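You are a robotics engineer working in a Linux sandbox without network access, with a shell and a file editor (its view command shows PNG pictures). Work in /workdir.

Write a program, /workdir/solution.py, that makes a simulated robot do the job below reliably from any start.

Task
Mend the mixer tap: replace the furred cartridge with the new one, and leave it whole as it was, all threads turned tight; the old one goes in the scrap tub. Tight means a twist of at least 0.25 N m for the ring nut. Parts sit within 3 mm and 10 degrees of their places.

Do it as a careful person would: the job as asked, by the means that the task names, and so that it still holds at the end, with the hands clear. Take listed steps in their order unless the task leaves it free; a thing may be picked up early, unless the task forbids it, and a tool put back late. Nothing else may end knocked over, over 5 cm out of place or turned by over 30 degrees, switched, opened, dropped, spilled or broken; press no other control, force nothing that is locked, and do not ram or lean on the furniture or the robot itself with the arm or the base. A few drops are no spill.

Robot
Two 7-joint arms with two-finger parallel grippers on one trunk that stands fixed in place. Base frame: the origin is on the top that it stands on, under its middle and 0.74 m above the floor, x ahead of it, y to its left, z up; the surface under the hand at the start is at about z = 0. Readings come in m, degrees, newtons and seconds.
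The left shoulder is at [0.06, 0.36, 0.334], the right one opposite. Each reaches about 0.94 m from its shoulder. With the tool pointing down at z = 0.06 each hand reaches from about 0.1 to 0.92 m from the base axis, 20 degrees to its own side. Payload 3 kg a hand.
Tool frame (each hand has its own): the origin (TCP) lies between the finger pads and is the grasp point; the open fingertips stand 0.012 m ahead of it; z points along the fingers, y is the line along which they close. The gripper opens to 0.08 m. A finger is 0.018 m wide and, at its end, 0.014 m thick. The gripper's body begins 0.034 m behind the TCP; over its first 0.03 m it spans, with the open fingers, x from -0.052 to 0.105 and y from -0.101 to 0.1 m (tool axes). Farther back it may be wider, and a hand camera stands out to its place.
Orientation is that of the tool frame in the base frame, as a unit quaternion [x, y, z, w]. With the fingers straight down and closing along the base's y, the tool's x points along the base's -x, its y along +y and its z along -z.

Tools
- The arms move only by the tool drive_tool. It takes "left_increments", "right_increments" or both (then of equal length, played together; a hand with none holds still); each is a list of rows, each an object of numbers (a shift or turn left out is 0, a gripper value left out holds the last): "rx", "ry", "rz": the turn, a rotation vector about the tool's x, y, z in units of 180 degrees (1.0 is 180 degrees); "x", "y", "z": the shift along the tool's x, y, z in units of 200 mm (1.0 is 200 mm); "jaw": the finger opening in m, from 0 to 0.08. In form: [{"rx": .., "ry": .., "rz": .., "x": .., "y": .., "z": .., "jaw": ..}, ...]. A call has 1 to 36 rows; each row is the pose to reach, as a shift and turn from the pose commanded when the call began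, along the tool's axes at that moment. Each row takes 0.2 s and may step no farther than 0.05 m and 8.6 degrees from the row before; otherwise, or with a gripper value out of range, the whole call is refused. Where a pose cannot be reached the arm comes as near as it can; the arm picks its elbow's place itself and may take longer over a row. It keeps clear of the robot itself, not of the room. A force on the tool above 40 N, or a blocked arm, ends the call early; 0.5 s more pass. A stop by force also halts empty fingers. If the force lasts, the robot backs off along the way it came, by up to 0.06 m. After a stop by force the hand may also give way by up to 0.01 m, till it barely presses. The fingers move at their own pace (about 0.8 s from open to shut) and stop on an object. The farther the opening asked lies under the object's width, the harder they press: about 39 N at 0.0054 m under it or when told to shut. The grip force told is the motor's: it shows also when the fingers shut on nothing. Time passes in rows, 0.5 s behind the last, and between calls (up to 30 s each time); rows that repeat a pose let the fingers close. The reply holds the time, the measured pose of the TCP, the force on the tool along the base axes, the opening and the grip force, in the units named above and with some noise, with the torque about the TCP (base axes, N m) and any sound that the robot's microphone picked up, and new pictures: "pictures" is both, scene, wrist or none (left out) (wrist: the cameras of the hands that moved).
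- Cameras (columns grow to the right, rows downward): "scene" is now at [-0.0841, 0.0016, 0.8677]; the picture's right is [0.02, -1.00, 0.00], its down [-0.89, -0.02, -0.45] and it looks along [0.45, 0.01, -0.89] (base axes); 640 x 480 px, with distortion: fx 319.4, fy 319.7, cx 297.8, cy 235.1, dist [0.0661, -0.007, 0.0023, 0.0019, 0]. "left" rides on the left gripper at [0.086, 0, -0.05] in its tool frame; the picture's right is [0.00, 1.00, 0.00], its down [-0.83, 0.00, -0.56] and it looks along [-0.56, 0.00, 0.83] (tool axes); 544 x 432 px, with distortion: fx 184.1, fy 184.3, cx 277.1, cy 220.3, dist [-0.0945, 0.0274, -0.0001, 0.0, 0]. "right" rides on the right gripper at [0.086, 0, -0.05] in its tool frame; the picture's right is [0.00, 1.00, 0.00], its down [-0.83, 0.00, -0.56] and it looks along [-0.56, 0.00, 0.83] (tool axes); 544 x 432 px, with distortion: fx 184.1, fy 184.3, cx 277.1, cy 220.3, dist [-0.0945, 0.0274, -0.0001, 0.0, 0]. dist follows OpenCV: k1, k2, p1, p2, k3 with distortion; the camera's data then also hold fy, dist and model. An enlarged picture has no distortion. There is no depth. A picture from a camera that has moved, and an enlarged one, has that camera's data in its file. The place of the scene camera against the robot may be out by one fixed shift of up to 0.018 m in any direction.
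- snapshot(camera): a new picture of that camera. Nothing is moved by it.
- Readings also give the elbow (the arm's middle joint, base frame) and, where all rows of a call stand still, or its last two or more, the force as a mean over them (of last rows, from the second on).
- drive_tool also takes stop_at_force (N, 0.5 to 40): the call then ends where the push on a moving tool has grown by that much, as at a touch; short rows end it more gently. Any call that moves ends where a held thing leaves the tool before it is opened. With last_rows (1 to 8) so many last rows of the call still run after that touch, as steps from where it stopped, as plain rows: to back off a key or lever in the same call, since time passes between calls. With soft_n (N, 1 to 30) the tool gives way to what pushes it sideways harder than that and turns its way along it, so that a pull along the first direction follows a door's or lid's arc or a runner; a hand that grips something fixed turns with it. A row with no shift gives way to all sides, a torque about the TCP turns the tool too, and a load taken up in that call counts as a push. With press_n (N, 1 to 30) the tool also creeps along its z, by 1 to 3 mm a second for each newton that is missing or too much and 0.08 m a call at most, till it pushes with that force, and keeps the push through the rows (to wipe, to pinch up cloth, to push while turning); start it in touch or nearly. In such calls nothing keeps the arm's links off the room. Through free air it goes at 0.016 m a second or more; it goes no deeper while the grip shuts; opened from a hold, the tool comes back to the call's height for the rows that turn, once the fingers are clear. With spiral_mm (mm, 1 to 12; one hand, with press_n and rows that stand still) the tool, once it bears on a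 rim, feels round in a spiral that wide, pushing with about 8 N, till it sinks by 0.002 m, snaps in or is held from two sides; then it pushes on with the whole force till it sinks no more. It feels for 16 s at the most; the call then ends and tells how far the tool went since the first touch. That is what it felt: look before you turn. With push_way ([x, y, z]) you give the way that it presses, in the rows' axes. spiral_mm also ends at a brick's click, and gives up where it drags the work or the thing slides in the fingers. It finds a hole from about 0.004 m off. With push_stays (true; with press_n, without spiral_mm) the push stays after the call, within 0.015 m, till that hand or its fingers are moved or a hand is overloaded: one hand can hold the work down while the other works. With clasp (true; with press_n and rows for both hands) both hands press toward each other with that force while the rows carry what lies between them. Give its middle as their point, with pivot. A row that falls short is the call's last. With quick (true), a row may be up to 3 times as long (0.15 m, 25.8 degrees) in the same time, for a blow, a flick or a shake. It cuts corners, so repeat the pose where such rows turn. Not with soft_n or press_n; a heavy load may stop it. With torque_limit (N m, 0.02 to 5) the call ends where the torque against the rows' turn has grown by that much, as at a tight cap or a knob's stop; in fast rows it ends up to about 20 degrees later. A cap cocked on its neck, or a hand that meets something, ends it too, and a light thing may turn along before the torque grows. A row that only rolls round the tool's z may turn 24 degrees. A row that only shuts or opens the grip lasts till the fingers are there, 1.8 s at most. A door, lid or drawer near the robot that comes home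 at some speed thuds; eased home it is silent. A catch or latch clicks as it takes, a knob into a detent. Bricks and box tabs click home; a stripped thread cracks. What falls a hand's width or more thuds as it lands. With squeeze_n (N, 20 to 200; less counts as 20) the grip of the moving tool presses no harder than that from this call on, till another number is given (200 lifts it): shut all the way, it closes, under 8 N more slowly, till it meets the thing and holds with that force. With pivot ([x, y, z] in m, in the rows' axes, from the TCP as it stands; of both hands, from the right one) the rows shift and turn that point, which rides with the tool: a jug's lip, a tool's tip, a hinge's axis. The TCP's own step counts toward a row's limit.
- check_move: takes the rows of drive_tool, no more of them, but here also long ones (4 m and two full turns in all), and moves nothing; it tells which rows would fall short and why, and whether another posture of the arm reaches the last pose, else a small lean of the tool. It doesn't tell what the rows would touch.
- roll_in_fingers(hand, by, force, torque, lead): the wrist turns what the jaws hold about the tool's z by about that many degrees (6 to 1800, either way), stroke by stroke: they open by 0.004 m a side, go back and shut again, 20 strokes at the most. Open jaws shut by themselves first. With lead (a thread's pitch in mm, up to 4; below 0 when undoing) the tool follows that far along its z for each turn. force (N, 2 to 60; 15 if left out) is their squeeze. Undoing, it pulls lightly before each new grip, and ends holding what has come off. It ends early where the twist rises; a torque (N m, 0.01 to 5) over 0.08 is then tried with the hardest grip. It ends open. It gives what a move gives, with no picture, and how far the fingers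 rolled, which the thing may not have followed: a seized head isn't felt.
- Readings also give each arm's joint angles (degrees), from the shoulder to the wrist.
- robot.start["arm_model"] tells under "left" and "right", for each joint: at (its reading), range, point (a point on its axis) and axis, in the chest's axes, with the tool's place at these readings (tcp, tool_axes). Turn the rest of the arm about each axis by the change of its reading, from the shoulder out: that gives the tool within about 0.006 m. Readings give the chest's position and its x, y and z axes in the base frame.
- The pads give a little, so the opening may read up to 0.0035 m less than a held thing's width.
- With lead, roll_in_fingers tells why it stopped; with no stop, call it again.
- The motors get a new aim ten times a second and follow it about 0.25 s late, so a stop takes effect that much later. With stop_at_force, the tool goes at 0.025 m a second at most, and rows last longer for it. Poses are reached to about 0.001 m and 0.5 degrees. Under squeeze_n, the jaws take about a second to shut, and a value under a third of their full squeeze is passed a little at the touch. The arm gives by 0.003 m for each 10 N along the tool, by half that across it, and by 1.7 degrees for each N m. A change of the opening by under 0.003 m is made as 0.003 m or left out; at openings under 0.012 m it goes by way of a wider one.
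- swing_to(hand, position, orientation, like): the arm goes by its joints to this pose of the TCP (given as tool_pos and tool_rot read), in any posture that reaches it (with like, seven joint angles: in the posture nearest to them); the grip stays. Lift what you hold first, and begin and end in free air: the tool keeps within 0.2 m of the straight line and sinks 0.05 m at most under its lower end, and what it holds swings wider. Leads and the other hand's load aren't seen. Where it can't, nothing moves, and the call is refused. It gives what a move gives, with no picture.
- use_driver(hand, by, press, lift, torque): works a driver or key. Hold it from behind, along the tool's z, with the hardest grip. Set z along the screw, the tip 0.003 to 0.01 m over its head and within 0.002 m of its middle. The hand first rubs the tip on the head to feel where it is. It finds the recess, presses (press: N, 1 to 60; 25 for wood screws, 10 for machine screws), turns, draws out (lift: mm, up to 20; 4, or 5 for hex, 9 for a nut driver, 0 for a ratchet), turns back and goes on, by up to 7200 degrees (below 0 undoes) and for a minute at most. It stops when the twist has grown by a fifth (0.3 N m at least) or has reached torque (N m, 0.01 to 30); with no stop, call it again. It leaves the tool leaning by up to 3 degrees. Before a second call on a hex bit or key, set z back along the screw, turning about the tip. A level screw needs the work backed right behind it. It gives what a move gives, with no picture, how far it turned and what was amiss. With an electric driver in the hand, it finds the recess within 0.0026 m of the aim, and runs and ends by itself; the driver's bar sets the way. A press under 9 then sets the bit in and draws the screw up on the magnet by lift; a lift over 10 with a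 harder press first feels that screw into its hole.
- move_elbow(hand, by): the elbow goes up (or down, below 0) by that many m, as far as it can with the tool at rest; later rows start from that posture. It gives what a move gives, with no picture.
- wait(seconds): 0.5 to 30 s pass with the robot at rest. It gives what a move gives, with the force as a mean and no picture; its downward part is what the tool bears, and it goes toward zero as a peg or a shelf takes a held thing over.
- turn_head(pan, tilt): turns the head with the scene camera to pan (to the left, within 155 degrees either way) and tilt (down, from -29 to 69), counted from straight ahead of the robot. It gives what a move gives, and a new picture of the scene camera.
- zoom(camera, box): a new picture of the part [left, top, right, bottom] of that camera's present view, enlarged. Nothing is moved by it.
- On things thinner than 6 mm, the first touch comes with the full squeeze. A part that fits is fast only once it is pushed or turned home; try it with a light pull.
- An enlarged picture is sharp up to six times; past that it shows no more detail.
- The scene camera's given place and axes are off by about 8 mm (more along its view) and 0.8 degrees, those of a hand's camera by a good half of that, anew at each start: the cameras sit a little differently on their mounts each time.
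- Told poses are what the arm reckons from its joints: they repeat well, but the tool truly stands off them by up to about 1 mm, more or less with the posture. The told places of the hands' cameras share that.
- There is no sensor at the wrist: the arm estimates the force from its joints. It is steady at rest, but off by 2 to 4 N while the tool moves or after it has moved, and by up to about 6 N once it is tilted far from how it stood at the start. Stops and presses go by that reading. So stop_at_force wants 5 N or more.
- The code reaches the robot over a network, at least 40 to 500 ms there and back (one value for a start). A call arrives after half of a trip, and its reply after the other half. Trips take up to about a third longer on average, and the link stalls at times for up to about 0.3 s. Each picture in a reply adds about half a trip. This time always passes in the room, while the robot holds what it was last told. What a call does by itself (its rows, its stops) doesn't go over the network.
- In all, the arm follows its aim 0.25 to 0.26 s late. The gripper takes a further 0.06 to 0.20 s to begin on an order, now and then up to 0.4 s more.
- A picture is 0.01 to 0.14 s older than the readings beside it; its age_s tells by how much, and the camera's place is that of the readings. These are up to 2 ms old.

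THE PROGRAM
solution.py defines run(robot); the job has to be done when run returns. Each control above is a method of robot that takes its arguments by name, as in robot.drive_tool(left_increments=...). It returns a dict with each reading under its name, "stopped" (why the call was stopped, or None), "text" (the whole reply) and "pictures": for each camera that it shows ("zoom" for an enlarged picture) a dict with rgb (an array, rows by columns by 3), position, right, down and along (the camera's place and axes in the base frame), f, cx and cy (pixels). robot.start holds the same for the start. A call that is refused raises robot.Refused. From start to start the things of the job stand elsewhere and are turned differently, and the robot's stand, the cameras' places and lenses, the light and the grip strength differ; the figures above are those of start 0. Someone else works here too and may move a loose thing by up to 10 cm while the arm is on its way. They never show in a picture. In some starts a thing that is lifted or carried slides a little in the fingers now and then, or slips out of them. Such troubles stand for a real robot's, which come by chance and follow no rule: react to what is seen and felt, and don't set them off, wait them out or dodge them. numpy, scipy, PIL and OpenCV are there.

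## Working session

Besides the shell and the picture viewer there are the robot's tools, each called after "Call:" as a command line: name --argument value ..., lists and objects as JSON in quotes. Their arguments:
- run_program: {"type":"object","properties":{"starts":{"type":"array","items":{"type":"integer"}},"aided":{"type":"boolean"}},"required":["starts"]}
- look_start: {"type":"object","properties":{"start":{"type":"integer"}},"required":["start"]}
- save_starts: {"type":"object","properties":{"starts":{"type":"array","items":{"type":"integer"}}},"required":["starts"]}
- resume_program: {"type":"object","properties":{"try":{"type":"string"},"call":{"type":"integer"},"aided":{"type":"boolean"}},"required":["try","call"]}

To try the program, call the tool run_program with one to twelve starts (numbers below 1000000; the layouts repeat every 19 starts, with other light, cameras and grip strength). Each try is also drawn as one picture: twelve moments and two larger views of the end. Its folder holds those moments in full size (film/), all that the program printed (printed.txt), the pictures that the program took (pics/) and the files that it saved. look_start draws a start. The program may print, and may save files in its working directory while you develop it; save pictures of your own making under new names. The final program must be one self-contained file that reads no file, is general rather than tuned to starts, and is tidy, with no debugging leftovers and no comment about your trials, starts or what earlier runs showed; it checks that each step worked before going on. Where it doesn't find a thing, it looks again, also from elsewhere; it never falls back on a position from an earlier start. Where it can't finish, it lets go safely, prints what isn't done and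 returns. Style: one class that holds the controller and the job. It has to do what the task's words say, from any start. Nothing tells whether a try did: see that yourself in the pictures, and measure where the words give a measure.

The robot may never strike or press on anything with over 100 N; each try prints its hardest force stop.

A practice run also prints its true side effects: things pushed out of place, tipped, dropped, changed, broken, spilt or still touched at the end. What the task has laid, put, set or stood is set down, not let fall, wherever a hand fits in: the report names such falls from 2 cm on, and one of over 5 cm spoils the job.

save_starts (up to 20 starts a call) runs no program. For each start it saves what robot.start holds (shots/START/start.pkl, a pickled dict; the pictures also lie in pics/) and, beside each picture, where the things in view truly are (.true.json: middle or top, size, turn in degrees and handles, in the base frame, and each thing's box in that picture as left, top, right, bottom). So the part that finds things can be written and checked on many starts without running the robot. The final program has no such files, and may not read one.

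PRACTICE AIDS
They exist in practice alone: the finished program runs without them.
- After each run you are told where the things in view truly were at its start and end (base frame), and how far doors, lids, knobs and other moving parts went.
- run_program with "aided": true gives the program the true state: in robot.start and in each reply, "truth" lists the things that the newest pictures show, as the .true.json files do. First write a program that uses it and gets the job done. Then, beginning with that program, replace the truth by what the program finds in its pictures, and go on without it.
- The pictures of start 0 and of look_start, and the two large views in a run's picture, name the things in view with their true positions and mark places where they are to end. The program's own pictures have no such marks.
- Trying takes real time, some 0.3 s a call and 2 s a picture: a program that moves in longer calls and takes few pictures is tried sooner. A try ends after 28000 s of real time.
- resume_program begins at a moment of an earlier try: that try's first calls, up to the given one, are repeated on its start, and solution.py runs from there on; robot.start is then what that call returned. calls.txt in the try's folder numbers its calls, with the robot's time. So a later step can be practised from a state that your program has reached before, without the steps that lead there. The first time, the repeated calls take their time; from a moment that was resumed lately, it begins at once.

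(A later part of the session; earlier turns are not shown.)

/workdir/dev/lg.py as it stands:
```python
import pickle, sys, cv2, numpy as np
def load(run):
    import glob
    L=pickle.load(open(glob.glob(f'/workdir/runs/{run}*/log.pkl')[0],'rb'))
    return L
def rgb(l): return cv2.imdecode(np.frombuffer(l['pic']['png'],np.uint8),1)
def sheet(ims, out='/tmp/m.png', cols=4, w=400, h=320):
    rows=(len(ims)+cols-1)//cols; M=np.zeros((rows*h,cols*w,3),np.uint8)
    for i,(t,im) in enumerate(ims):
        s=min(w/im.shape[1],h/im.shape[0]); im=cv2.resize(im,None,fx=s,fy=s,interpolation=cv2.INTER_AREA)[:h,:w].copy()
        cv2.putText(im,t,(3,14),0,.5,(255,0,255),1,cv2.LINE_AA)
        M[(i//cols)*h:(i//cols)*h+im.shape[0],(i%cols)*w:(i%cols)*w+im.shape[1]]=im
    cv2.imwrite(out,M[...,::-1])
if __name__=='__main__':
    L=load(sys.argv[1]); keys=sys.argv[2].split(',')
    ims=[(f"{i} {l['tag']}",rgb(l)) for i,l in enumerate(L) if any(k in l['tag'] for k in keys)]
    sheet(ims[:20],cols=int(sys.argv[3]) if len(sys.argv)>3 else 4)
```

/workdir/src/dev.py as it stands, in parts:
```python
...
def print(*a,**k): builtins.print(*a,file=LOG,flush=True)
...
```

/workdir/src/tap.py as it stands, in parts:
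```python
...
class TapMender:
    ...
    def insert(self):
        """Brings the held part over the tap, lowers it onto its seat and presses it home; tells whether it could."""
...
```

Call:
run_program --starts '[412,413,414,415,416,417,418,419,420,421,422,423]'

```text
start 412: the program ran to its end; ended at 900 s after 571 calls; force stops 0; side effects: none; picture: runs/063_start412/film.png
truly, at the start (base frame, m): new cartridge middle [0.401, -0.079, 0.04], turned 92.0 degrees; dome cover middle [0.355, 0.1, 0.135], turned -90.0 degrees; mixer handle middle [0.318, 0.1, 0.174], turned -90.0 degrees; scrap tub top [0.203, -0.086, 0.004], turned 128.0 degrees; leaflet middle [0.585, 0.085, 0.133], turned -79.0 degrees
truly, at the end (base frame, m): new cartridge middle [0.353, 0.1, 0.134], turned -92.0 degrees; dome cover middle [0.355, 0.1, 0.135], turned -90.0 degrees; mixer handle middle [0.318, 0.1, 0.174], turned -90.0 degrees; furred cartridge middle [0.206, -0.085, 0.044], turned -27.0 degrees; scrap tub top [0.203, -0.086, 0.004], turned 128.0 degrees; leaflet middle [0.585, 0.085, 0.133], turned -79.0 degrees; scrap tub middle [0.203, -0.086, 0.02], turned 128.0 degrees
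The tap is whole again with the new cartridge in it, and the old one is in the tub.

start 413: the program ran to its end; ended at 927 s after 625 calls; force stops 0; side effects: none; picture: runs/063_start413/film.png
truly, at the start (base frame, m): new cartridge middle [0.428, 0.111, 0.04], turned 10.0 degrees; dome cover middle [0.305, 0.15, 0.135], turned -90.0 degrees; mixer handle middle [0.268, 0.15, 0.174], turned -90.0 degrees; scrap tub top [0.386, -0.15, 0.004], turned 2.0 degrees; leaflet middle [0.581, 0.241, 0.133], turned -85.0 degrees
truly, at the end (base frame, m): new cartridge middle [0.303, 0.15, 0.134], turned -88.0 degrees; dome cover middle [0.305, 0.15, 0.135], turned -28.0 degrees; mixer handle middle [0.268, 0.15, 0.174], turned -90.0 degrees; furred cartridge middle [0.391, -0.145, 0.044], turned -57.0 degrees; scrap tub top [0.386, -0.15, 0.004], turned 2.0 degrees; leaflet middle [0.581, 0.241, 0.133], turned -85.0 degrees; scrap tub middle [0.386, -0.15, 0.02], turned 2.0 degrees
The tap is whole again with the new cartridge in it, and the old one is in the tub.

start 414: the program ran to its end; ended at 959 s after 555 calls; force stops 0; side effects: none; picture: runs/063_start414/film.png
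truly, at the start (base frame, m): new cartridge middle [0.425, 0.16, 0.04], turned 138.0 degrees; dome cover middle [0.355, 0.1, 0.135], turned -90.0 degrees; mixer handle middle [0.318, 0.1, 0.174], turned -90.0 degrees; scrap tub top [0.154, -0.136, 0.004], turned 35.0 degrees; leaflet middle [0.642, 0.029, 0.133], turned -85.0 degrees
truly, at the end (base frame, m): new cartridge middle [0.353, 0.1, 0.134], turned -90.0 degrees; dome cover middle [0.355, 0.1, 0.135], turned -60.0 degrees; mixer handle middle [0.318, 0.099, 0.174], turned -89.0 degrees; furred cartridge middle [0.145, -0.121, 0.044], turned -23.0 degrees; leaflet middle [0.642, 0.029, 0.133], turned -85.0 degrees; scrap tub middle [0.154, -0.136, 0.02], turned 35.0 degrees
The tap is whole again with the new cartridge in it, and the old one is in the tub.

start 415: the program ran to its end; ended at 889 s after 597 calls; force stops 0; side effects: none; picture: runs/063_start415/film.png
truly, at the start (base frame, m): new cartridge middle [0.256, 0.149, 0.04], turned 145.0 degrees; dome cover middle [0.355, 0.1, 0.135], turned -90.0 degrees; mixer handle middle [0.318, 0.1, 0.174], turned -90.0 degrees; scrap tub top [0.291, -0.177, 0.004], turned -99.0 degrees; leaflet middle [0.54, 0.189, 0.133], turned -83.0 degrees
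truly, at the end (base frame, m): new cartridge middle [0.353, 0.1, 0.134], turned -90.0 degrees; dome cover middle [0.355, 0.1, 0.135], turned -90.0 degrees; mixer handle middle [0.318, 0.099, 0.174], turned -89.0 degrees; furred cartridge middle [0.293, -0.154, 0.044], turned -51.0 degrees; scrap tub top [0.291, -0.177, 0.004], turned -99.0 degrees; leaflet middle [0.54, 0.189, 0.133], turned -83.0 degrees; scrap tub middle [0.291, -0.177, 0.02], turned -99.0 degrees
The tap is whole again with the new cartridge in it, and the old one is in the tub.

start 416: the program ran to its end; ended at 920 s after 606 calls; force stops 0; side effects: none; picture: runs/063_start416/film.png
truly, at the start (base frame, m): new cartridge middle [0.202, 0.187, 0.04], turned 39.0 degrees; dome cover middle [0.355, 0.15, 0.135], turned -90.0 degrees; mixer handle middle [0.318, 0.15, 0.174], turned -90.0 degrees; scrap tub top [0.307, -0.067, 0.004], turned 32.0 degrees; leaflet middle [0.58, 0.147, 0.133], turned -83.0 degrees; scrap tub middle [0.307, -0.067, 0.02], turned 32.0 degrees
truly, at the end (base frame, m): new cartridge middle [0.353, 0.151, 0.134], turned -91.0 degrees; dome cover middle [0.355, 0.15, 0.135], turned -89.0 degrees; mixer handle middle [0.318, 0.149, 0.174], turned -89.0 degrees; furred cartridge middle [0.306, -0.067, 0.044], turned -40.0 degrees; scrap tub top [0.307, -0.067, 0.004], turned 32.0 degrees; leaflet middle [0.58, 0.147, 0.133], turned -83.0 degrees; scrap tub middle [0.307, -0.067, 0.02], turned 32.0 degrees
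The tap is whole again with the new cartridge in it, and the old one is in the tub.

start 417: the program ran to its end; ended at 930 s after 550 calls; force stops 0; side effects: none; picture: runs/063_start417/film.png
truly, at the start (base frame, m): new cartridge middle [0.257, -0.077, 0.04], turned -175.0 degrees; dome cover middle [0.255, 0.1, 0.135], turned -90.0 degrees; mixer handle middle [0.218, 0.1, 0.174], turned -90.0 degrees; scrap tub top [0.131, -0.062, 0.004], turned -3.0 degrees; leaflet middle [0.455, 0.048, 0.133], turned -90.0 degrees
truly, at the end (base frame, m): dome cover middle [0.255, 0.1, 0.135], turned -85.0 degrees; mixer handle middle [0.218, 0.1, 0.174], turned -90.0 degrees; furred cartridge middle [0.13, -0.06, 0.044], turned -8.0 degrees; scrap tub top [0.131, -0.062, 0.004], turned -3.0 degrees; leaflet middle [0.455, 0.048, 0.133], turned -90.0 degrees; scrap tub middle [0.131, -0.062, 0.02], turned -3.0 degrees
The tap is whole again with the new cartridge in it, and the old one is in the tub.

start 418: the program ran to its end; ended at 896 s after 586 calls; force stops 0; side effects: none; picture: runs/063_start418/film.png
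truly, at the start (base frame, m): new cartridge middle [0.297, 0.049, 0.04], turned -61.0 degrees; dome cover middle [0.305, 0.2, 0.135], turned -90.0 degrees; mixer handle middle [0.268, 0.2, 0.174], turned -90.0 degrees; scrap tub top [0.294, -0.166, 0.004], turned -54.0 degrees; leaflet middle [0.561, 0.079, 0.133], turned -74.0 degrees
truly, at the end (base frame, m): new cartridge middle [0.303, 0.2, 0.134], turned -91.0 degrees; dome cover middle [0.305, 0.2, 0.135], turned -89.0 degrees; mixer handle middle [0.268, 0.2, 0.174], turned -90.0 degrees; furred cartridge middle [0.295, -0.164, 0.044], turned -50.0 degrees; scrap tub top [0.294, -0.166, 0.004], turned -54.0 degrees; leaflet middle [0.561, 0.079, 0.133], turned -74.0 degrees
The tap is whole again with the new cartridge in it, and the old one is in the tub.

start 419: the program ran to its end; ended at 896 s after 620 calls; force stops 0; side effects: none; picture: runs/063_start419/film.png
truly, at the start (base frame, m): new cartridge middle [0.273, -0.073, 0.04], turned 28.0 degrees; dome cover middle [0.355, 0.05, 0.135], turned -90.0 degrees; mixer handle middle [0.318, 0.05, 0.174], turned -90.0 degrees; scrap tub top [0.308, -0.241, 0.004], turned 26.0 degrees; leaflet middle [0.567, -0.037, 0.133], turned -96.0 degrees
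truly, at the end (base frame, m): dome cover middle [0.355, 0.05, 0.135], turned -89.0 degrees; mixer handle middle [0.318, 0.05, 0.174], turned -90.0 degrees; furred cartridge middle [0.305, -0.241, 0.044], turned -65.0 degrees; scrap tub top [0.308, -0.241, 0.004], turned 26.0 degrees; leaflet middle [0.567, -0.037, 0.133], turned -96.0 degrees; scrap tub middle [0.308, -0.241, 0.02], turned 26.0 degrees
The tap is whole again with the new cartridge in it, and the old one is in the tub.

start 420: the program ran to its end; ended at 1008 s after 560 calls; force stops 0; side effects: none; picture: runs/063_start420/film.png
truly, at the start (base frame, m): new cartridge middle [0.14, -0.027, 0.04], turned 134.0 degrees; dome cover middle [0.255, 0.2, 0.135], turned -90.0 degrees; mixer handle middle [0.218, 0.2, 0.174], turned -90.0 degrees; scrap tub top [0.18, -0.174, 0.004], turned -57.0 degrees; leaflet middle [0.476, 0.27, 0.133], turned -80.0 degrees
truly, at the end (base frame, m): new cartridge middle [0.253, 0.201, 0.134], turned -92.0 degrees; dome cover middle [0.255, 0.2, 0.135], turned -61.0 degrees; mixer handle middle [0.218, 0.2, 0.174], turned -89.0 degrees; furred cartridge middle [0.182, -0.143, 0.044], turned -31.0 degrees; scrap tub top [0.18, -0.174, 0.004], turned -57.0 degrees; leaflet middle [0.476, 0.27, 0.133], turned -80.0 degrees
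The tap is whole again with the new cartridge in it, and the old one is in the tub.

start 421: the program ran to its end; ended at 850 s after 611 calls; force stops 0; side effects: none; picture: runs/063_start421/film.png
truly, at the start (base frame, m): new cartridge middle [0.36, 0.01, 0.04], turned -115.0 degrees; dome cover middle [0.355, 0.15, 0.135], turned -90.0 degrees; mixer handle middle [0.318, 0.15, 0.174], turned -90.0 degrees; scrap tub top [0.369, -0.174, 0.004], turned -167.0 degrees
truly, at the end (base frame, m): new cartridge middle [0.354, 0.15, 0.134], turned -90.0 degrees; dome cover middle [0.355, 0.15, 0.135], turned -89.0 degrees; mixer handle middle [0.318, 0.149, 0.174], turned -88.0 degrees; furred cartridge middle [0.367, -0.175, 0.044], turned -59.0 degrees; scrap tub top [0.369, -0.174, 0.004], turned -167.0 degrees; leaflet middle [0.67, 0.094, 0.133], turned -90.0 degrees; scrap tub middle [0.369, -0.174, 0.02], turned -167.0 degrees
Trying again: the nut is no longer where it was.
The tap is whole again with the new cartridge in it, and the old one is in the tub.

start 422: the program ran to its end; ended at 966 s after 660 calls; force stops 0; side effects: none; picture: runs/063_start422/film.png
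truly, at the start (base frame, m): new cartridge middle [0.173, -0.158, 0.04], turned 153.0 degrees; dome cover middle [0.305, 0.05, 0.135], turned -90.0 degrees; mixer handle middle [0.268, 0.05, 0.174], turned -90.0 degrees; scrap tub top [0.318, -0.135, 0.004], turned -79.0 degrees; leaflet middle [0.516, -0.035, 0.133], turned -89.0 degrees
truly, at the end (base frame, m): dome cover middle [0.305, 0.05, 0.135], turned -90.0 degrees; mixer handle middle [0.268, 0.05, 0.174], turned -91.0 degrees; furred cartridge middle [0.317, -0.143, 0.044], turned -50.0 degrees; scrap tub top [0.318, -0.135, 0.004], turned -79.0 degrees; leaflet middle [0.516, -0.035, 0.133], turned -89.0 degrees; scrap tub middle [0.318, -0.135, 0.02], turned -79.0 degrees
Trying again: the ring is no longer where it was.
The tap is whole again with the new cartridge in it, and the old one is in the tub.

start 423: the program ran to its end; ended at 1123 s after 612 calls; force stops 0; side effects: none; picture: runs/063_start423/film.png
truly, at the start (base frame, m): new cartridge middle [0.406, 0.008, 0.04], turned 26.0 degrees; dome cover middle [0.355, 0.2, 0.135], turned -90.0 degrees; mixer handle middle [0.318, 0.2, 0.174], turned -90.0 degrees; scrap tub top [0.235, -0.148, 0.004], turned -79.0 degrees; leaflet middle [0.643, 0.177, 0.133], turned -84.0 degrees
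truly, at the end (base frame, m): new cartridge middle [0.353, 0.2, 0.134], turned -90.0 degrees; dome cover middle [0.355, 0.2, 0.135], turned -89.0 degrees; mixer handle middle [0.318, 0.2, 0.174], turned -90.0 degrees; furred cartridge middle [0.247, -0.121, 0.044], turned -39.0 degrees; scrap tub top [0.235, -0.148, 0.004], turned -79.0 degrees; leaflet middle [0.643, 0.177, 0.133], turned -84.0 degrees
The tap is whole again with the new cartridge in it, and the old one is in the tub.
```

```bash
cd /workdir; cat > dev/ck.py <<'E'
"""ck.py RUN: per start the side views of the tap after each fitting"""
import sys,glob,os,cv2,json,numpy as np
sys.path.insert(0,'/workdir/dev')
from lg import sheet
ims=[]
for d in sorted(glob.glob(f'/workdir/runs/{sys.argv[1]}_*')):
    F=sorted(glob.glob(d+'/pics/*_zoom.png'),key=lambda f:int(os.path.basename(f).split('_')[0]))
    J=[json.load(open(f[:-3]+'json')) for f in F]
    P=np.array([j['position'] for j in J]); R=np.array([j['right'] for j in J])
    last=P[-2:]; 
    same=[i for i in range(len(F)) if np.linalg.norm(P[i,:2]-P[-1,:2])<.004 and P[i,2]<.3]
    n=[int(os.path.basename(F[i]).split('_')[0]) for i in same]
    pick=[i for i,k in zip(same,n) if k>n[-1]*0.4]
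    print(d[-3:],len(pick),P[-1].round(3))
    row=pick[-7:]
    ims+=[(d[-3:]+' '+os.path.basename(F[i])[:-9],cv2.imread(F[i])[...,::-1].copy()) for i in row]+[('',np.zeros((10,10,3),np.uint8))]*(7-len(row))
sheet(ims,cols=7,w=190,h=150)
E
python dev/ck.py 063
```

```text
412 7 [0.354 0.015 0.287]
413 7 [0.306 0.064 0.287]
414 7 [0.356 0.014 0.287]
415 7 [0.356 0.014 0.287]
416 7 [0.357 0.064 0.287]
417 7 [0.254 0.012 0.287]
418 7 [0.306 0.114 0.286]
419 7 [ 0.354 -0.037  0.286]
420 7 [0.254 0.113 0.287]
421 7 [0.356 0.063 0.287]
422 7 [ 0.305 -0.036  0.287]
423 7 [0.357 0.114 0.287]
```

View /tmp/m.png

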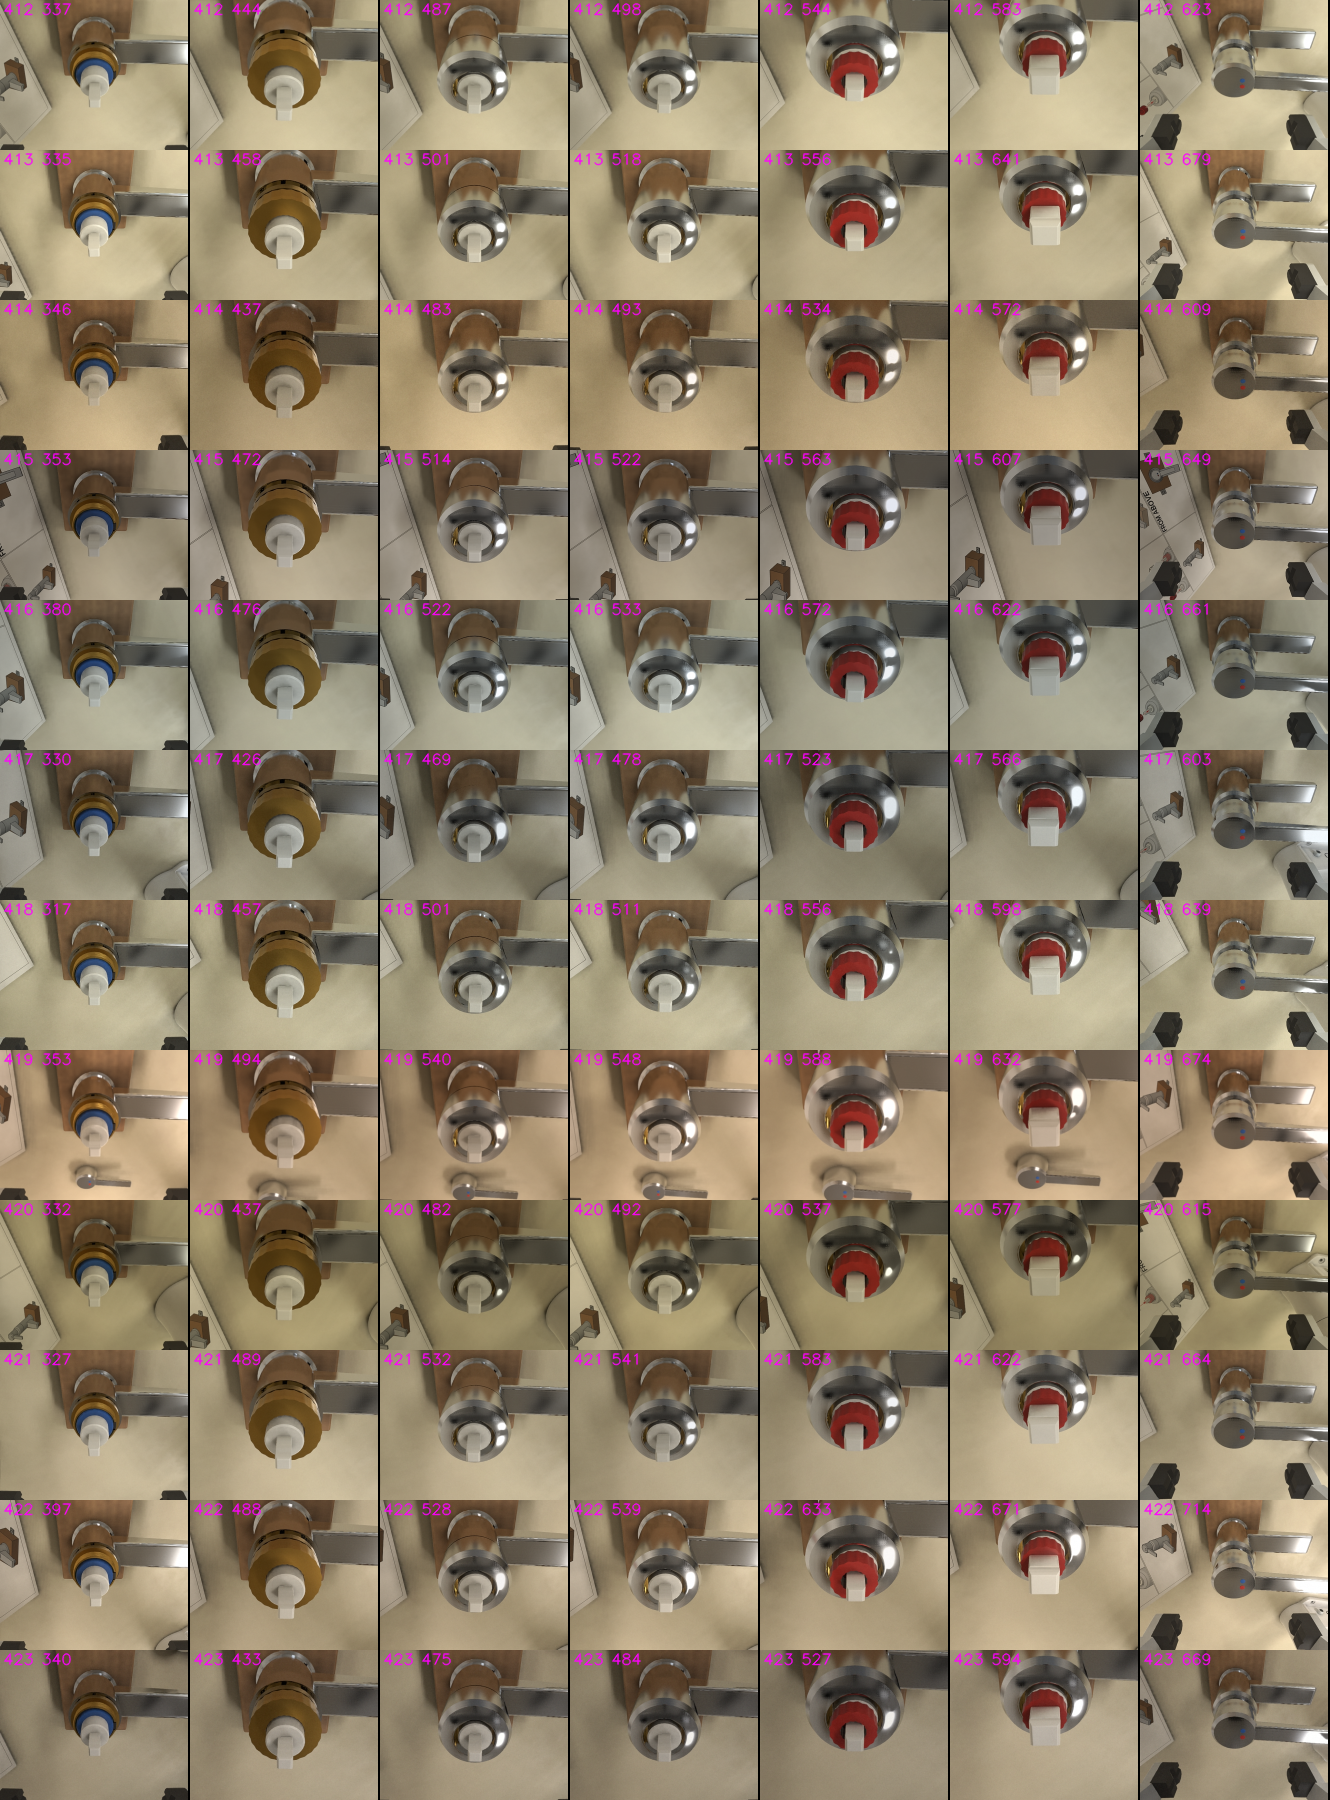

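Call:
run_program --starts '[424,425,426,427,428,429,430,431,432,433,434,435]'

```text
start 424: the program ran to its end; ended at 844 s after 577 calls; force stops 0; side effects: none; picture: runs/064_start424/film.png
truly, at the start (base frame, m): new cartridge middle [0.112, 0.016, 0.04], turned 35.0 degrees; dome cover middle [0.355, 0.1, 0.135], turned -90.0 degrees; mixer handle middle [0.318, 0.1, 0.174], turned -90.0 degrees; scrap tub top [0.409, -0.103, 0.004], turned -74.0 degrees; leaflet middle [0.638, 0.114, 0.133], turned -91.0 degrees
truly, at the end (base frame, m): dome cover middle [0.355, 0.1, 0.135], turned -90.0 degrees; mixer handle middle [0.318, 0.1, 0.174], turned -90.0 degrees; furred cartridge middle [0.415, -0.103, 0.044], turned -53.0 degrees; scrap tub top [0.409, -0.103, 0.004], turned -74.0 degrees; leaflet middle [0.638, 0.114, 0.133], turned -91.0 degrees
Trying again: the old cartridge slipped out of the fingers.
The tap is whole again with the new cartridge in it, and the old one is in the tub.

start 425: the program ran to its end; ended at 859 s after 619 calls; force stops 0; side effects: none; picture: runs/064_start425/film.png
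truly, at the start (base frame, m): new cartridge middle [0.221, 0.084, 0.04], turned 17.0 degrees; dome cover middle [0.355, 0.2, 0.135], turned -90.0 degrees; mixer handle middle [0.318, 0.2, 0.174], turned -90.0 degrees; scrap tub top [0.267, -0.169, 0.004], turned -107.0 degrees; leaflet middle [0.613, 0.213, 0.133], turned -103.0 degrees
truly, at the end (base frame, m): dome cover middle [0.355, 0.2, 0.135], turned -95.0 degrees; mixer handle middle [0.318, 0.2, 0.174], turned -90.0 degrees; furred cartridge middle [0.275, -0.152, 0.044], turned -48.0 degrees; scrap tub top [0.267, -0.169, 0.004], turned -107.0 degrees; leaflet middle [0.613, 0.213, 0.133], turned -103.0 degrees
Trying again: the adapter slipped out of the fingers.
Trying again: the adapter slipped out of the fingers.
The tap is whole again with the new cartridge in it, and the old one is in the tub.

start 426: the program ran to its end; ended at 881 s after 593 calls; force stops 0; side effects: none; picture: runs/064_start426/film.png
truly, at the start (base frame, m): new cartridge middle [0.358, -0.125, 0.04], turned -113.0 degrees; dome cover middle [0.355, 0.1, 0.135], turned -90.0 degrees; mixer handle middle [0.318, 0.1, 0.174], turned -90.0 degrees; scrap tub top [0.213, -0.113, 0.004], turned -74.0 degrees; leaflet middle [0.64, 0.04, 0.133], turned -84.0 degrees
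truly, at the end (base frame, m): new cartridge middle [0.353, 0.1, 0.134], turned -90.0 degrees; dome cover middle [0.355, 0.1, 0.135], turned -28.0 degrees; mixer handle middle [0.318, 0.1, 0.174], turned -90.0 degrees; furred cartridge middle [0.215, -0.092, 0.044], turned -33.0 degrees; scrap tub top [0.213, -0.113, 0.004], turned -74.0 degrees; leaflet middle [0.64, 0.04, 0.133], turned -84.0 degrees; scrap tub middle [0.213, -0.113, 0.02], turned -74.0 degrees
Trying again: the fingers did not close on the dome.
The tap is whole again with the new cartridge in it, and the old one is in the tub.

start 427: the program ran to its end; ended at 1079 s after 618 calls; force stops 0; side effects: none; picture: runs/064_start427/film.png
truly, at the start (base frame, m): new cartridge middle [0.266, 0.037, 0.04], turned 164.0 degrees; dome cover middle [0.355, 0.1, 0.135], turned -90.0 degrees; mixer handle middle [0.318, 0.1, 0.174], turned -90.0 degrees; scrap tub top [0.369, -0.256, 0.004], turned -64.0 degrees; leaflet middle [0.556, 0.093, 0.133], turned -78.0 degrees; scrap tub middle [0.369, -0.256, 0.02], turned -64.0 degrees
truly, at the end (base frame, m): new cartridge middle [0.354, 0.1, 0.134], turned -91.0 degrees; dome cover middle [0.355, 0.1, 0.135], turned -91.0 degrees; mixer handle middle [0.318, 0.1, 0.174], turned -91.0 degrees; furred cartridge middle [0.366, -0.261, 0.044], turned -72.0 degrees; scrap tub top [0.369, -0.256, 0.004], turned -64.0 degrees; leaflet middle [0.556, 0.093, 0.133], turned -78.0 degrees
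The tap is whole again with the new cartridge in it, and the old one is in the tub.

start 428: the program ran to its end; ended at 946 s after 590 calls; force stops 0; side effects: none; picture: runs/064_start428/film.png
truly, at the start (base frame, m): new cartridge middle [0.262, -0.143, 0.04], turned -176.0 degrees; dome cover middle [0.355, 0.1, 0.135], turned -90.0 degrees; mixer handle middle [0.318, 0.1, 0.174], turned -90.0 degrees; scrap tub top [0.168, 0.101, 0.004], turned 51.0 degrees; leaflet middle [0.562, 0.225, 0.133], turned -80.0 degrees
truly, at the end (base frame, m): new cartridge middle [0.353, 0.1, 0.134], turned -91.0 degrees; dome cover middle [0.355, 0.1, 0.135], turned -90.0 degrees; mixer handle middle [0.318, 0.1, 0.174], turned -90.0 degrees; furred cartridge middle [0.155, 0.11, 0.044], turned 48.0 degrees; scrap tub top [0.168, 0.101, 0.004], turned 51.0 degrees; leaflet middle [0.562, 0.225, 0.133], turned -80.0 degrees; scrap tub middle [0.168, 0.101, 0.02], turned 51.0 degrees
The tap is whole again with the new cartridge in it, and the old one is in the tub.

start 429: the program ran to its end; ended at 873 s after 577 calls; force stops 0; side effects: none; picture: runs/064_start429/film.png
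truly, at the start (base frame, m): new cartridge middle [0.229, -0.035, 0.04], turned -63.0 degrees; dome cover middle [0.355, 0.1, 0.135], turned -90.0 degrees; mixer handle middle [0.318, 0.1, 0.174], turned -90.0 degrees; scrap tub top [0.346, -0.23, 0.004], turned -105.0 degrees; leaflet middle [0.617, 0.112, 0.133], turned -87.0 degrees
truly, at the end (base frame, m): dome cover middle [0.355, 0.1, 0.135], turned 61.0 degrees; mixer handle middle [0.318, 0.1, 0.174], turned -90.0 degrees; furred cartridge middle [0.35, -0.234, 0.044], turned -62.0 degrees; scrap tub top [0.346, -0.23, 0.004], turned -105.0 degrees; leaflet middle [0.617, 0.112, 0.133], turned -87.0 degrees; scrap tub middle [0.346, -0.23, 0.02], turned -105.0 degrees
Trying again: the handle slipped out of the fingers.
The tap is whole again with the new cartridge in it, and the old one is in the tub.

start 430: the program ran to its end; ended at 880 s after 611 calls; force stops 0; side effects: none; picture: runs/064_start430/film.png
truly, at the start (base frame, m): new cartridge middle [0.391, 0.034, 0.04], turned -160.0 degrees; dome cover middle [0.305, 0.15, 0.135], turned -90.0 degrees; mixer handle middle [0.268, 0.15, 0.174], turned -90.0 degrees; scrap tub top [0.273, -0.126, 0.004], turned 32.0 degrees; leaflet middle [0.58, 0.043, 0.133], turned -97.0 degrees
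truly, at the end (base frame, m): new cartridge middle [0.304, 0.151, 0.134], turned -88.0 degrees; dome cover middle [0.305, 0.15, 0.135], turned -88.0 degrees; mixer handle middle [0.268, 0.149, 0.174], turned -88.0 degrees; furred cartridge middle [0.271, -0.118, 0.044], turned -41.0 degrees; scrap tub top [0.273, -0.126, 0.004], turned 32.0 degrees; leaflet middle [0.58, 0.043, 0.133], turned -97.0 degrees; scrap tub middle [0.273, -0.126, 0.02], turned 32.0 degrees
The tap is whole again with the new cartridge in it, and the old one is in the tub.

start 431: the program ran to its end; ended at 952 s after 561 calls; force stops 0; side effects: none; picture: runs/064_start431/film.png
truly, at the start (base frame, m): new cartridge middle [0.401, -0.079, 0.04], turned 92.0 degrees; dome cover middle [0.355, 0.1, 0.135], turned -90.0 degrees; mixer handle middle [0.318, 0.1, 0.174], turned -90.0 degrees; scrap tub top [0.203, -0.086, 0.004], turned 128.0 degrees; leaflet middle [0.585, 0.085, 0.133], turned -79.0 degrees
truly, at the end (base frame, m): new cartridge middle [0.353, 0.1, 0.134], turned -91.0 degrees; dome cover middle [0.355, 0.1, 0.135], turned -91.0 degrees; mixer handle middle [0.318, 0.101, 0.174], turned -91.0 degrees; furred cartridge middle [0.206, -0.085, 0.044], turned -27.0 degrees; scrap tub top [0.203, -0.086, 0.004], turned 128.0 degrees; leaflet middle [0.585, 0.085, 0.133], turned -79.0 degrees; scrap tub middle [0.203, -0.086, 0.02], turned 128.0 degrees
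The tap is whole again with the new cartridge in it, and the old one is in the tub.

start 432: the program ran to its end; ended at 993 s after 553 calls; force stops 0; side effects: none; picture: runs/064_start432/film.png
truly, at the start (base frame, m): new cartridge middle [0.428, 0.111, 0.04], turned 10.0 degrees; dome cover middle [0.305, 0.15, 0.135], turned -90.0 degrees; mixer handle middle [0.268, 0.15, 0.174], turned -90.0 degrees; scrap tub top [0.386, -0.15, 0.004], turned 2.0 degrees; leaflet middle [0.581, 0.241, 0.133], turned -85.0 degrees
truly, at the end (base frame, m): new cartridge middle [0.303, 0.15, 0.134], turned -90.0 degrees; dome cover middle [0.305, 0.15, 0.135], turned -89.0 degrees; mixer handle middle [0.268, 0.149, 0.174], turned -88.0 degrees; furred cartridge middle [0.391, -0.151, 0.044], turned -58.0 degrees; scrap tub top [0.386, -0.15, 0.004], turned 2.0 degrees; leaflet middle [0.581, 0.241, 0.133], turned -85.0 degrees; scrap tub middle [0.386, -0.15, 0.02], turned 2.0 degrees
The tap is whole again with the new cartridge in it, and the old one is in the tub.

start 433: the program ran to its end; ended at 886 s after 563 calls; force stops 0; side effects: none; picture: runs/064_start433/film.png
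truly, at the start (base frame, m): new cartridge middle [0.425, 0.16, 0.04], turned 138.0 degrees; dome cover middle [0.355, 0.1, 0.135], turned -90.0 degrees; mixer handle middle [0.318, 0.1, 0.174], turned -90.0 degrees; scrap tub top [0.154, -0.136, 0.004], turned 35.0 degrees; leaflet middle [0.642, 0.029, 0.133], turned -85.0 degrees
truly, at the end (base frame, m): new cartridge middle [0.353, 0.1, 0.134], turned -90.0 degrees; dome cover middle [0.355, 0.1, 0.135], turned -89.0 degrees; mixer handle middle [0.318, 0.1, 0.174], turned -90.0 degrees; furred cartridge middle [0.158, -0.135, 0.044], turned -24.0 degrees; scrap tub top [0.154, -0.136, 0.004], turned 35.0 degrees; leaflet middle [0.642, 0.029, 0.133], turned -85.0 degrees; scrap tub middle [0.154, -0.136, 0.02], turned 35.0 degrees
The tap is whole again with the new cartridge in it, and the old one is in the tub.

start 434: the program ran to its end; ended at 921 s after 657 calls; force stops 0; side effects: none; picture: runs/064_start434/film.png
truly, at the start (base frame, m): new cartridge middle [0.256, 0.149, 0.04], turned 145.0 degrees; dome cover middle [0.355, 0.1, 0.135], turned -90.0 degrees; mixer handle middle [0.318, 0.1, 0.174], turned -90.0 degrees; scrap tub top [0.291, -0.177, 0.004], turned -99.0 degrees; leaflet middle [0.54, 0.189, 0.133], turned -83.0 degrees
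truly, at the end (base frame, m): dome cover middle [0.355, 0.1, 0.135], turned -88.0 degrees; mixer handle middle [0.318, 0.1, 0.174], turned -90.0 degrees; furred cartridge middle [0.298, -0.174, 0.044], turned -53.0 degrees; scrap tub top [0.291, -0.177, 0.004], turned -99.0 degrees; scrap tub middle [0.291, -0.177, 0.02], turned -99.0 degrees; leaflet middle [0.54, 0.189, 0.133], turned -83.0 degrees
Trying again: the fingers did not close on the dome.
The tap is whole again with the new cartridge in it, and the old one is in the tub.

start 435: the program ran to its end; ended at 899 s after 619 calls; force stops 0; side effects: none; picture: runs/064_start435/film.png
truly, at the start (base frame, m): new cartridge middle [0.202, 0.187, 0.04], turned 39.0 degrees; dome cover middle [0.355, 0.15, 0.135], turned -90.0 degrees; mixer handle middle [0.318, 0.15, 0.174], turned -90.0 degrees; scrap tub top [0.307, -0.068, 0.004], turned 32.0 degrees; leaflet middle [0.58, 0.147, 0.133], turned -83.0 degrees; scrap tub middle [0.307, -0.068, 0.02], turned 32.0 degrees
truly, at the end (base frame, m): new cartridge middle [0.354, 0.15, 0.134], turned -90.0 degrees; dome cover middle [0.355, 0.15, 0.135], turned -90.0 degrees; mixer handle middle [0.318, 0.149, 0.174], turned -89.0 degrees; furred cartridge middle [0.31, -0.074, 0.044], turned -41.0 degrees; scrap tub top [0.307, -0.068, 0.004], turned 32.0 degrees; leaflet middle [0.58, 0.147, 0.133], turned -83.0 degrees; scrap tub middle [0.307, -0.068, 0.02], turned 32.0 degrees
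The tap is whole again with the new cartridge in it, and the old one is in the tub.
```

```bash
cd /workdir && cmp solution.py src/tap_v6.py && echo same && python -m py_compile solution.py && wc -l solution.py && python dev/ck.py 064; ls -la /tmp/m.png
```

```text
same
1713 solution.py
424 8 [0.356 0.013 0.286]
425 7 [0.354 0.114 0.287]
426 7 [0.355 0.013 0.286]
427 7 [0.355 0.014 0.287]
428 7 [0.355 0.015 0.287]
429 7 [0.355 0.015 0.287]
430 7 [0.307 0.064 0.287]
431 7 [0.353 0.013 0.287]
432 7 [0.306 0.063 0.287]
433 7 [0.357 0.014 0.287]
434 2 [ 0.231 -0.226  0.173]
435 7 [0.358 0.064 0.287]
-rw-r--r-- 1 agent agent 3241844 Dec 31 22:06 /tmp/m.png
```

View /tmp/m.png

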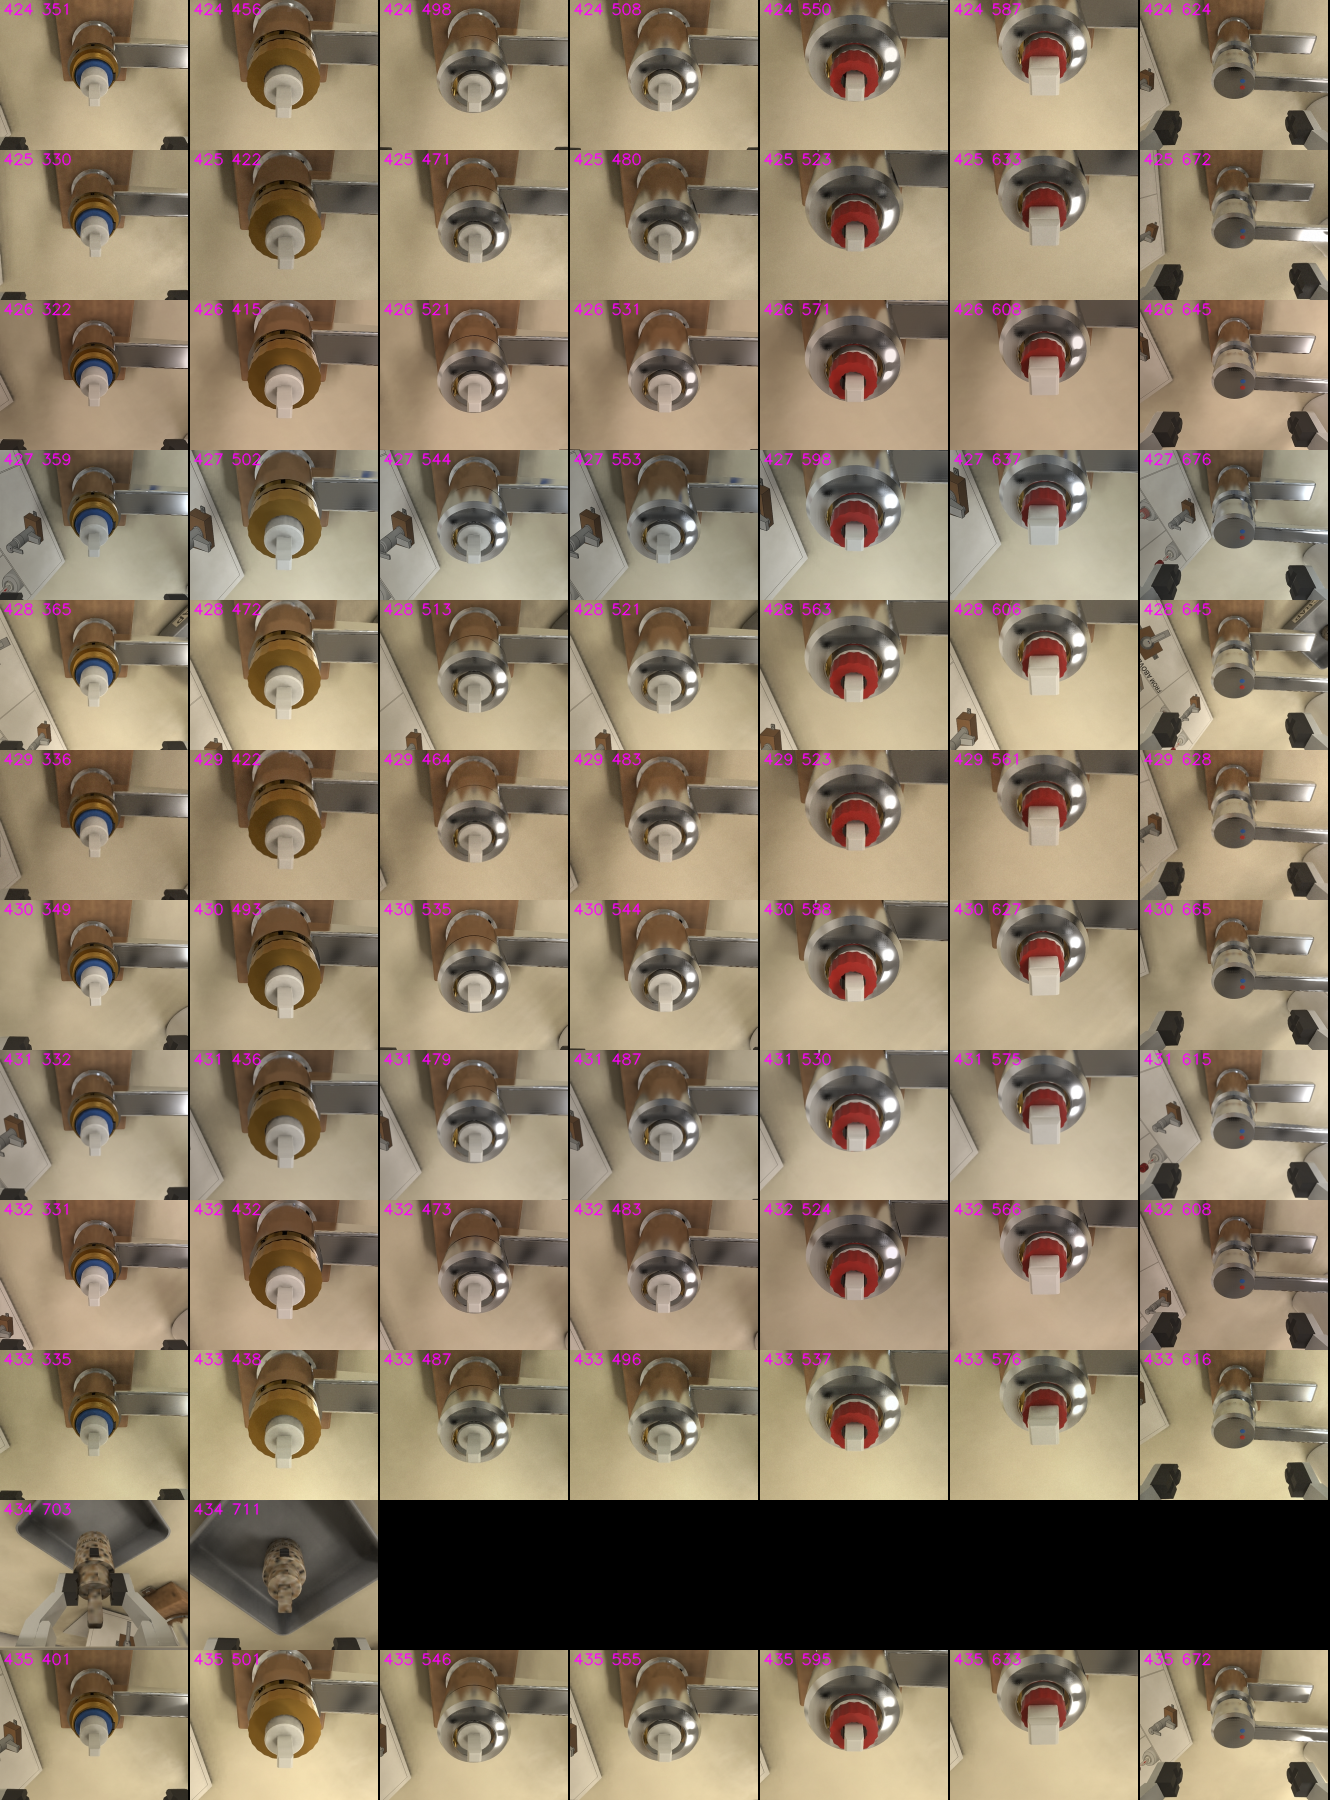

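```bash
cd /workdir && cat dev/ck.py; ls; ls -d */064* 2>/dev/null | head -20
```

```text
"""ck.py RUN: per start the side views of the tap after each fitting"""
import sys,glob,os,cv2,json,numpy as np
sys.path.insert(0,'/workdir/dev')
from lg import sheet
ims=[]
for d in sorted(glob.glob(f'/workdir/runs/{sys.argv[1]}_*')):
    F=sorted(glob.glob(d+'/pics/*_zoom.png'),key=lambda f:int(os.path.basename(f).split('_')[0]))
    J=[json.load(open(f[:-3]+'json')) for f in F]
    P=np.array([j['position'] for j in J]); R=np.array([j['right'] for j in J])
    last=P[-2:]; 
    same=[i for i in range(len(F)) if np.linalg.norm(P[i,:2]-P[-1,:2])<.004 and P[i,2]<.3]
    n=[int(os.path.basename(F[i]).split('_')[0]) for i in same]
    pick=[i for i,k in zip(same,n) if k>n[-1]*0.4]
    print(d[-3:],len(pick),P[-1].round(3))
    row=pick[-7:]
    ims+=[(d[-3:]+' '+os.path.basename(F[i])[:-9],cv2.imread(F[i])[...,::-1].copy()) for i in row]+[('',np.zeros((10,10,3),np.uint8))]*(7-len(row))
sheet(ims,cols=7,w=190,h=150)
__pycache__
dev
pics
runs
shots
solution.py
src
start0
runs/064_start424
runs/064_start425
runs/064_start426
runs/064_start427
runs/064_start428
runs/064_start429
runs/064_start430
runs/064_start431
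runs/064_start432
runs/064_start433
runs/064_start434
runs/064_start435
```

```bash
cd /workdir && cat runs/064_start434/printed.txt; echo ----; cat runs/064_start426/printed.txt; python - <<'E'
import sys,glob,os,cv2,json,numpy as np
sys.path.insert(0,'/workdir/dev')
from lg import sheet
d='/workdir/runs/064_start434'
F=sorted(glob.glob(d+'/pics/*_zoom.png'),key=lambda f:int(os.path.basename(f).split('_')[0]))
F=[f for f in F if int(os.path.basename(f).split('_')[0])>330]
print(len(F))
sheet([(os.path.basename(f)[:-9],cv2.imread(f)[...,::-1].copy()) for f in F][-48:],cols=8,w=190,h=150)
E
```

```text
Trying again: the fingers did not close on the dome.
The tap is whole again with the new cartridge in it, and the old one is in the tub.
----
Trying again: the fingers did not close on the dome.
The tap is whole again with the new cartridge in it, and the old one is in the tub.
55
```

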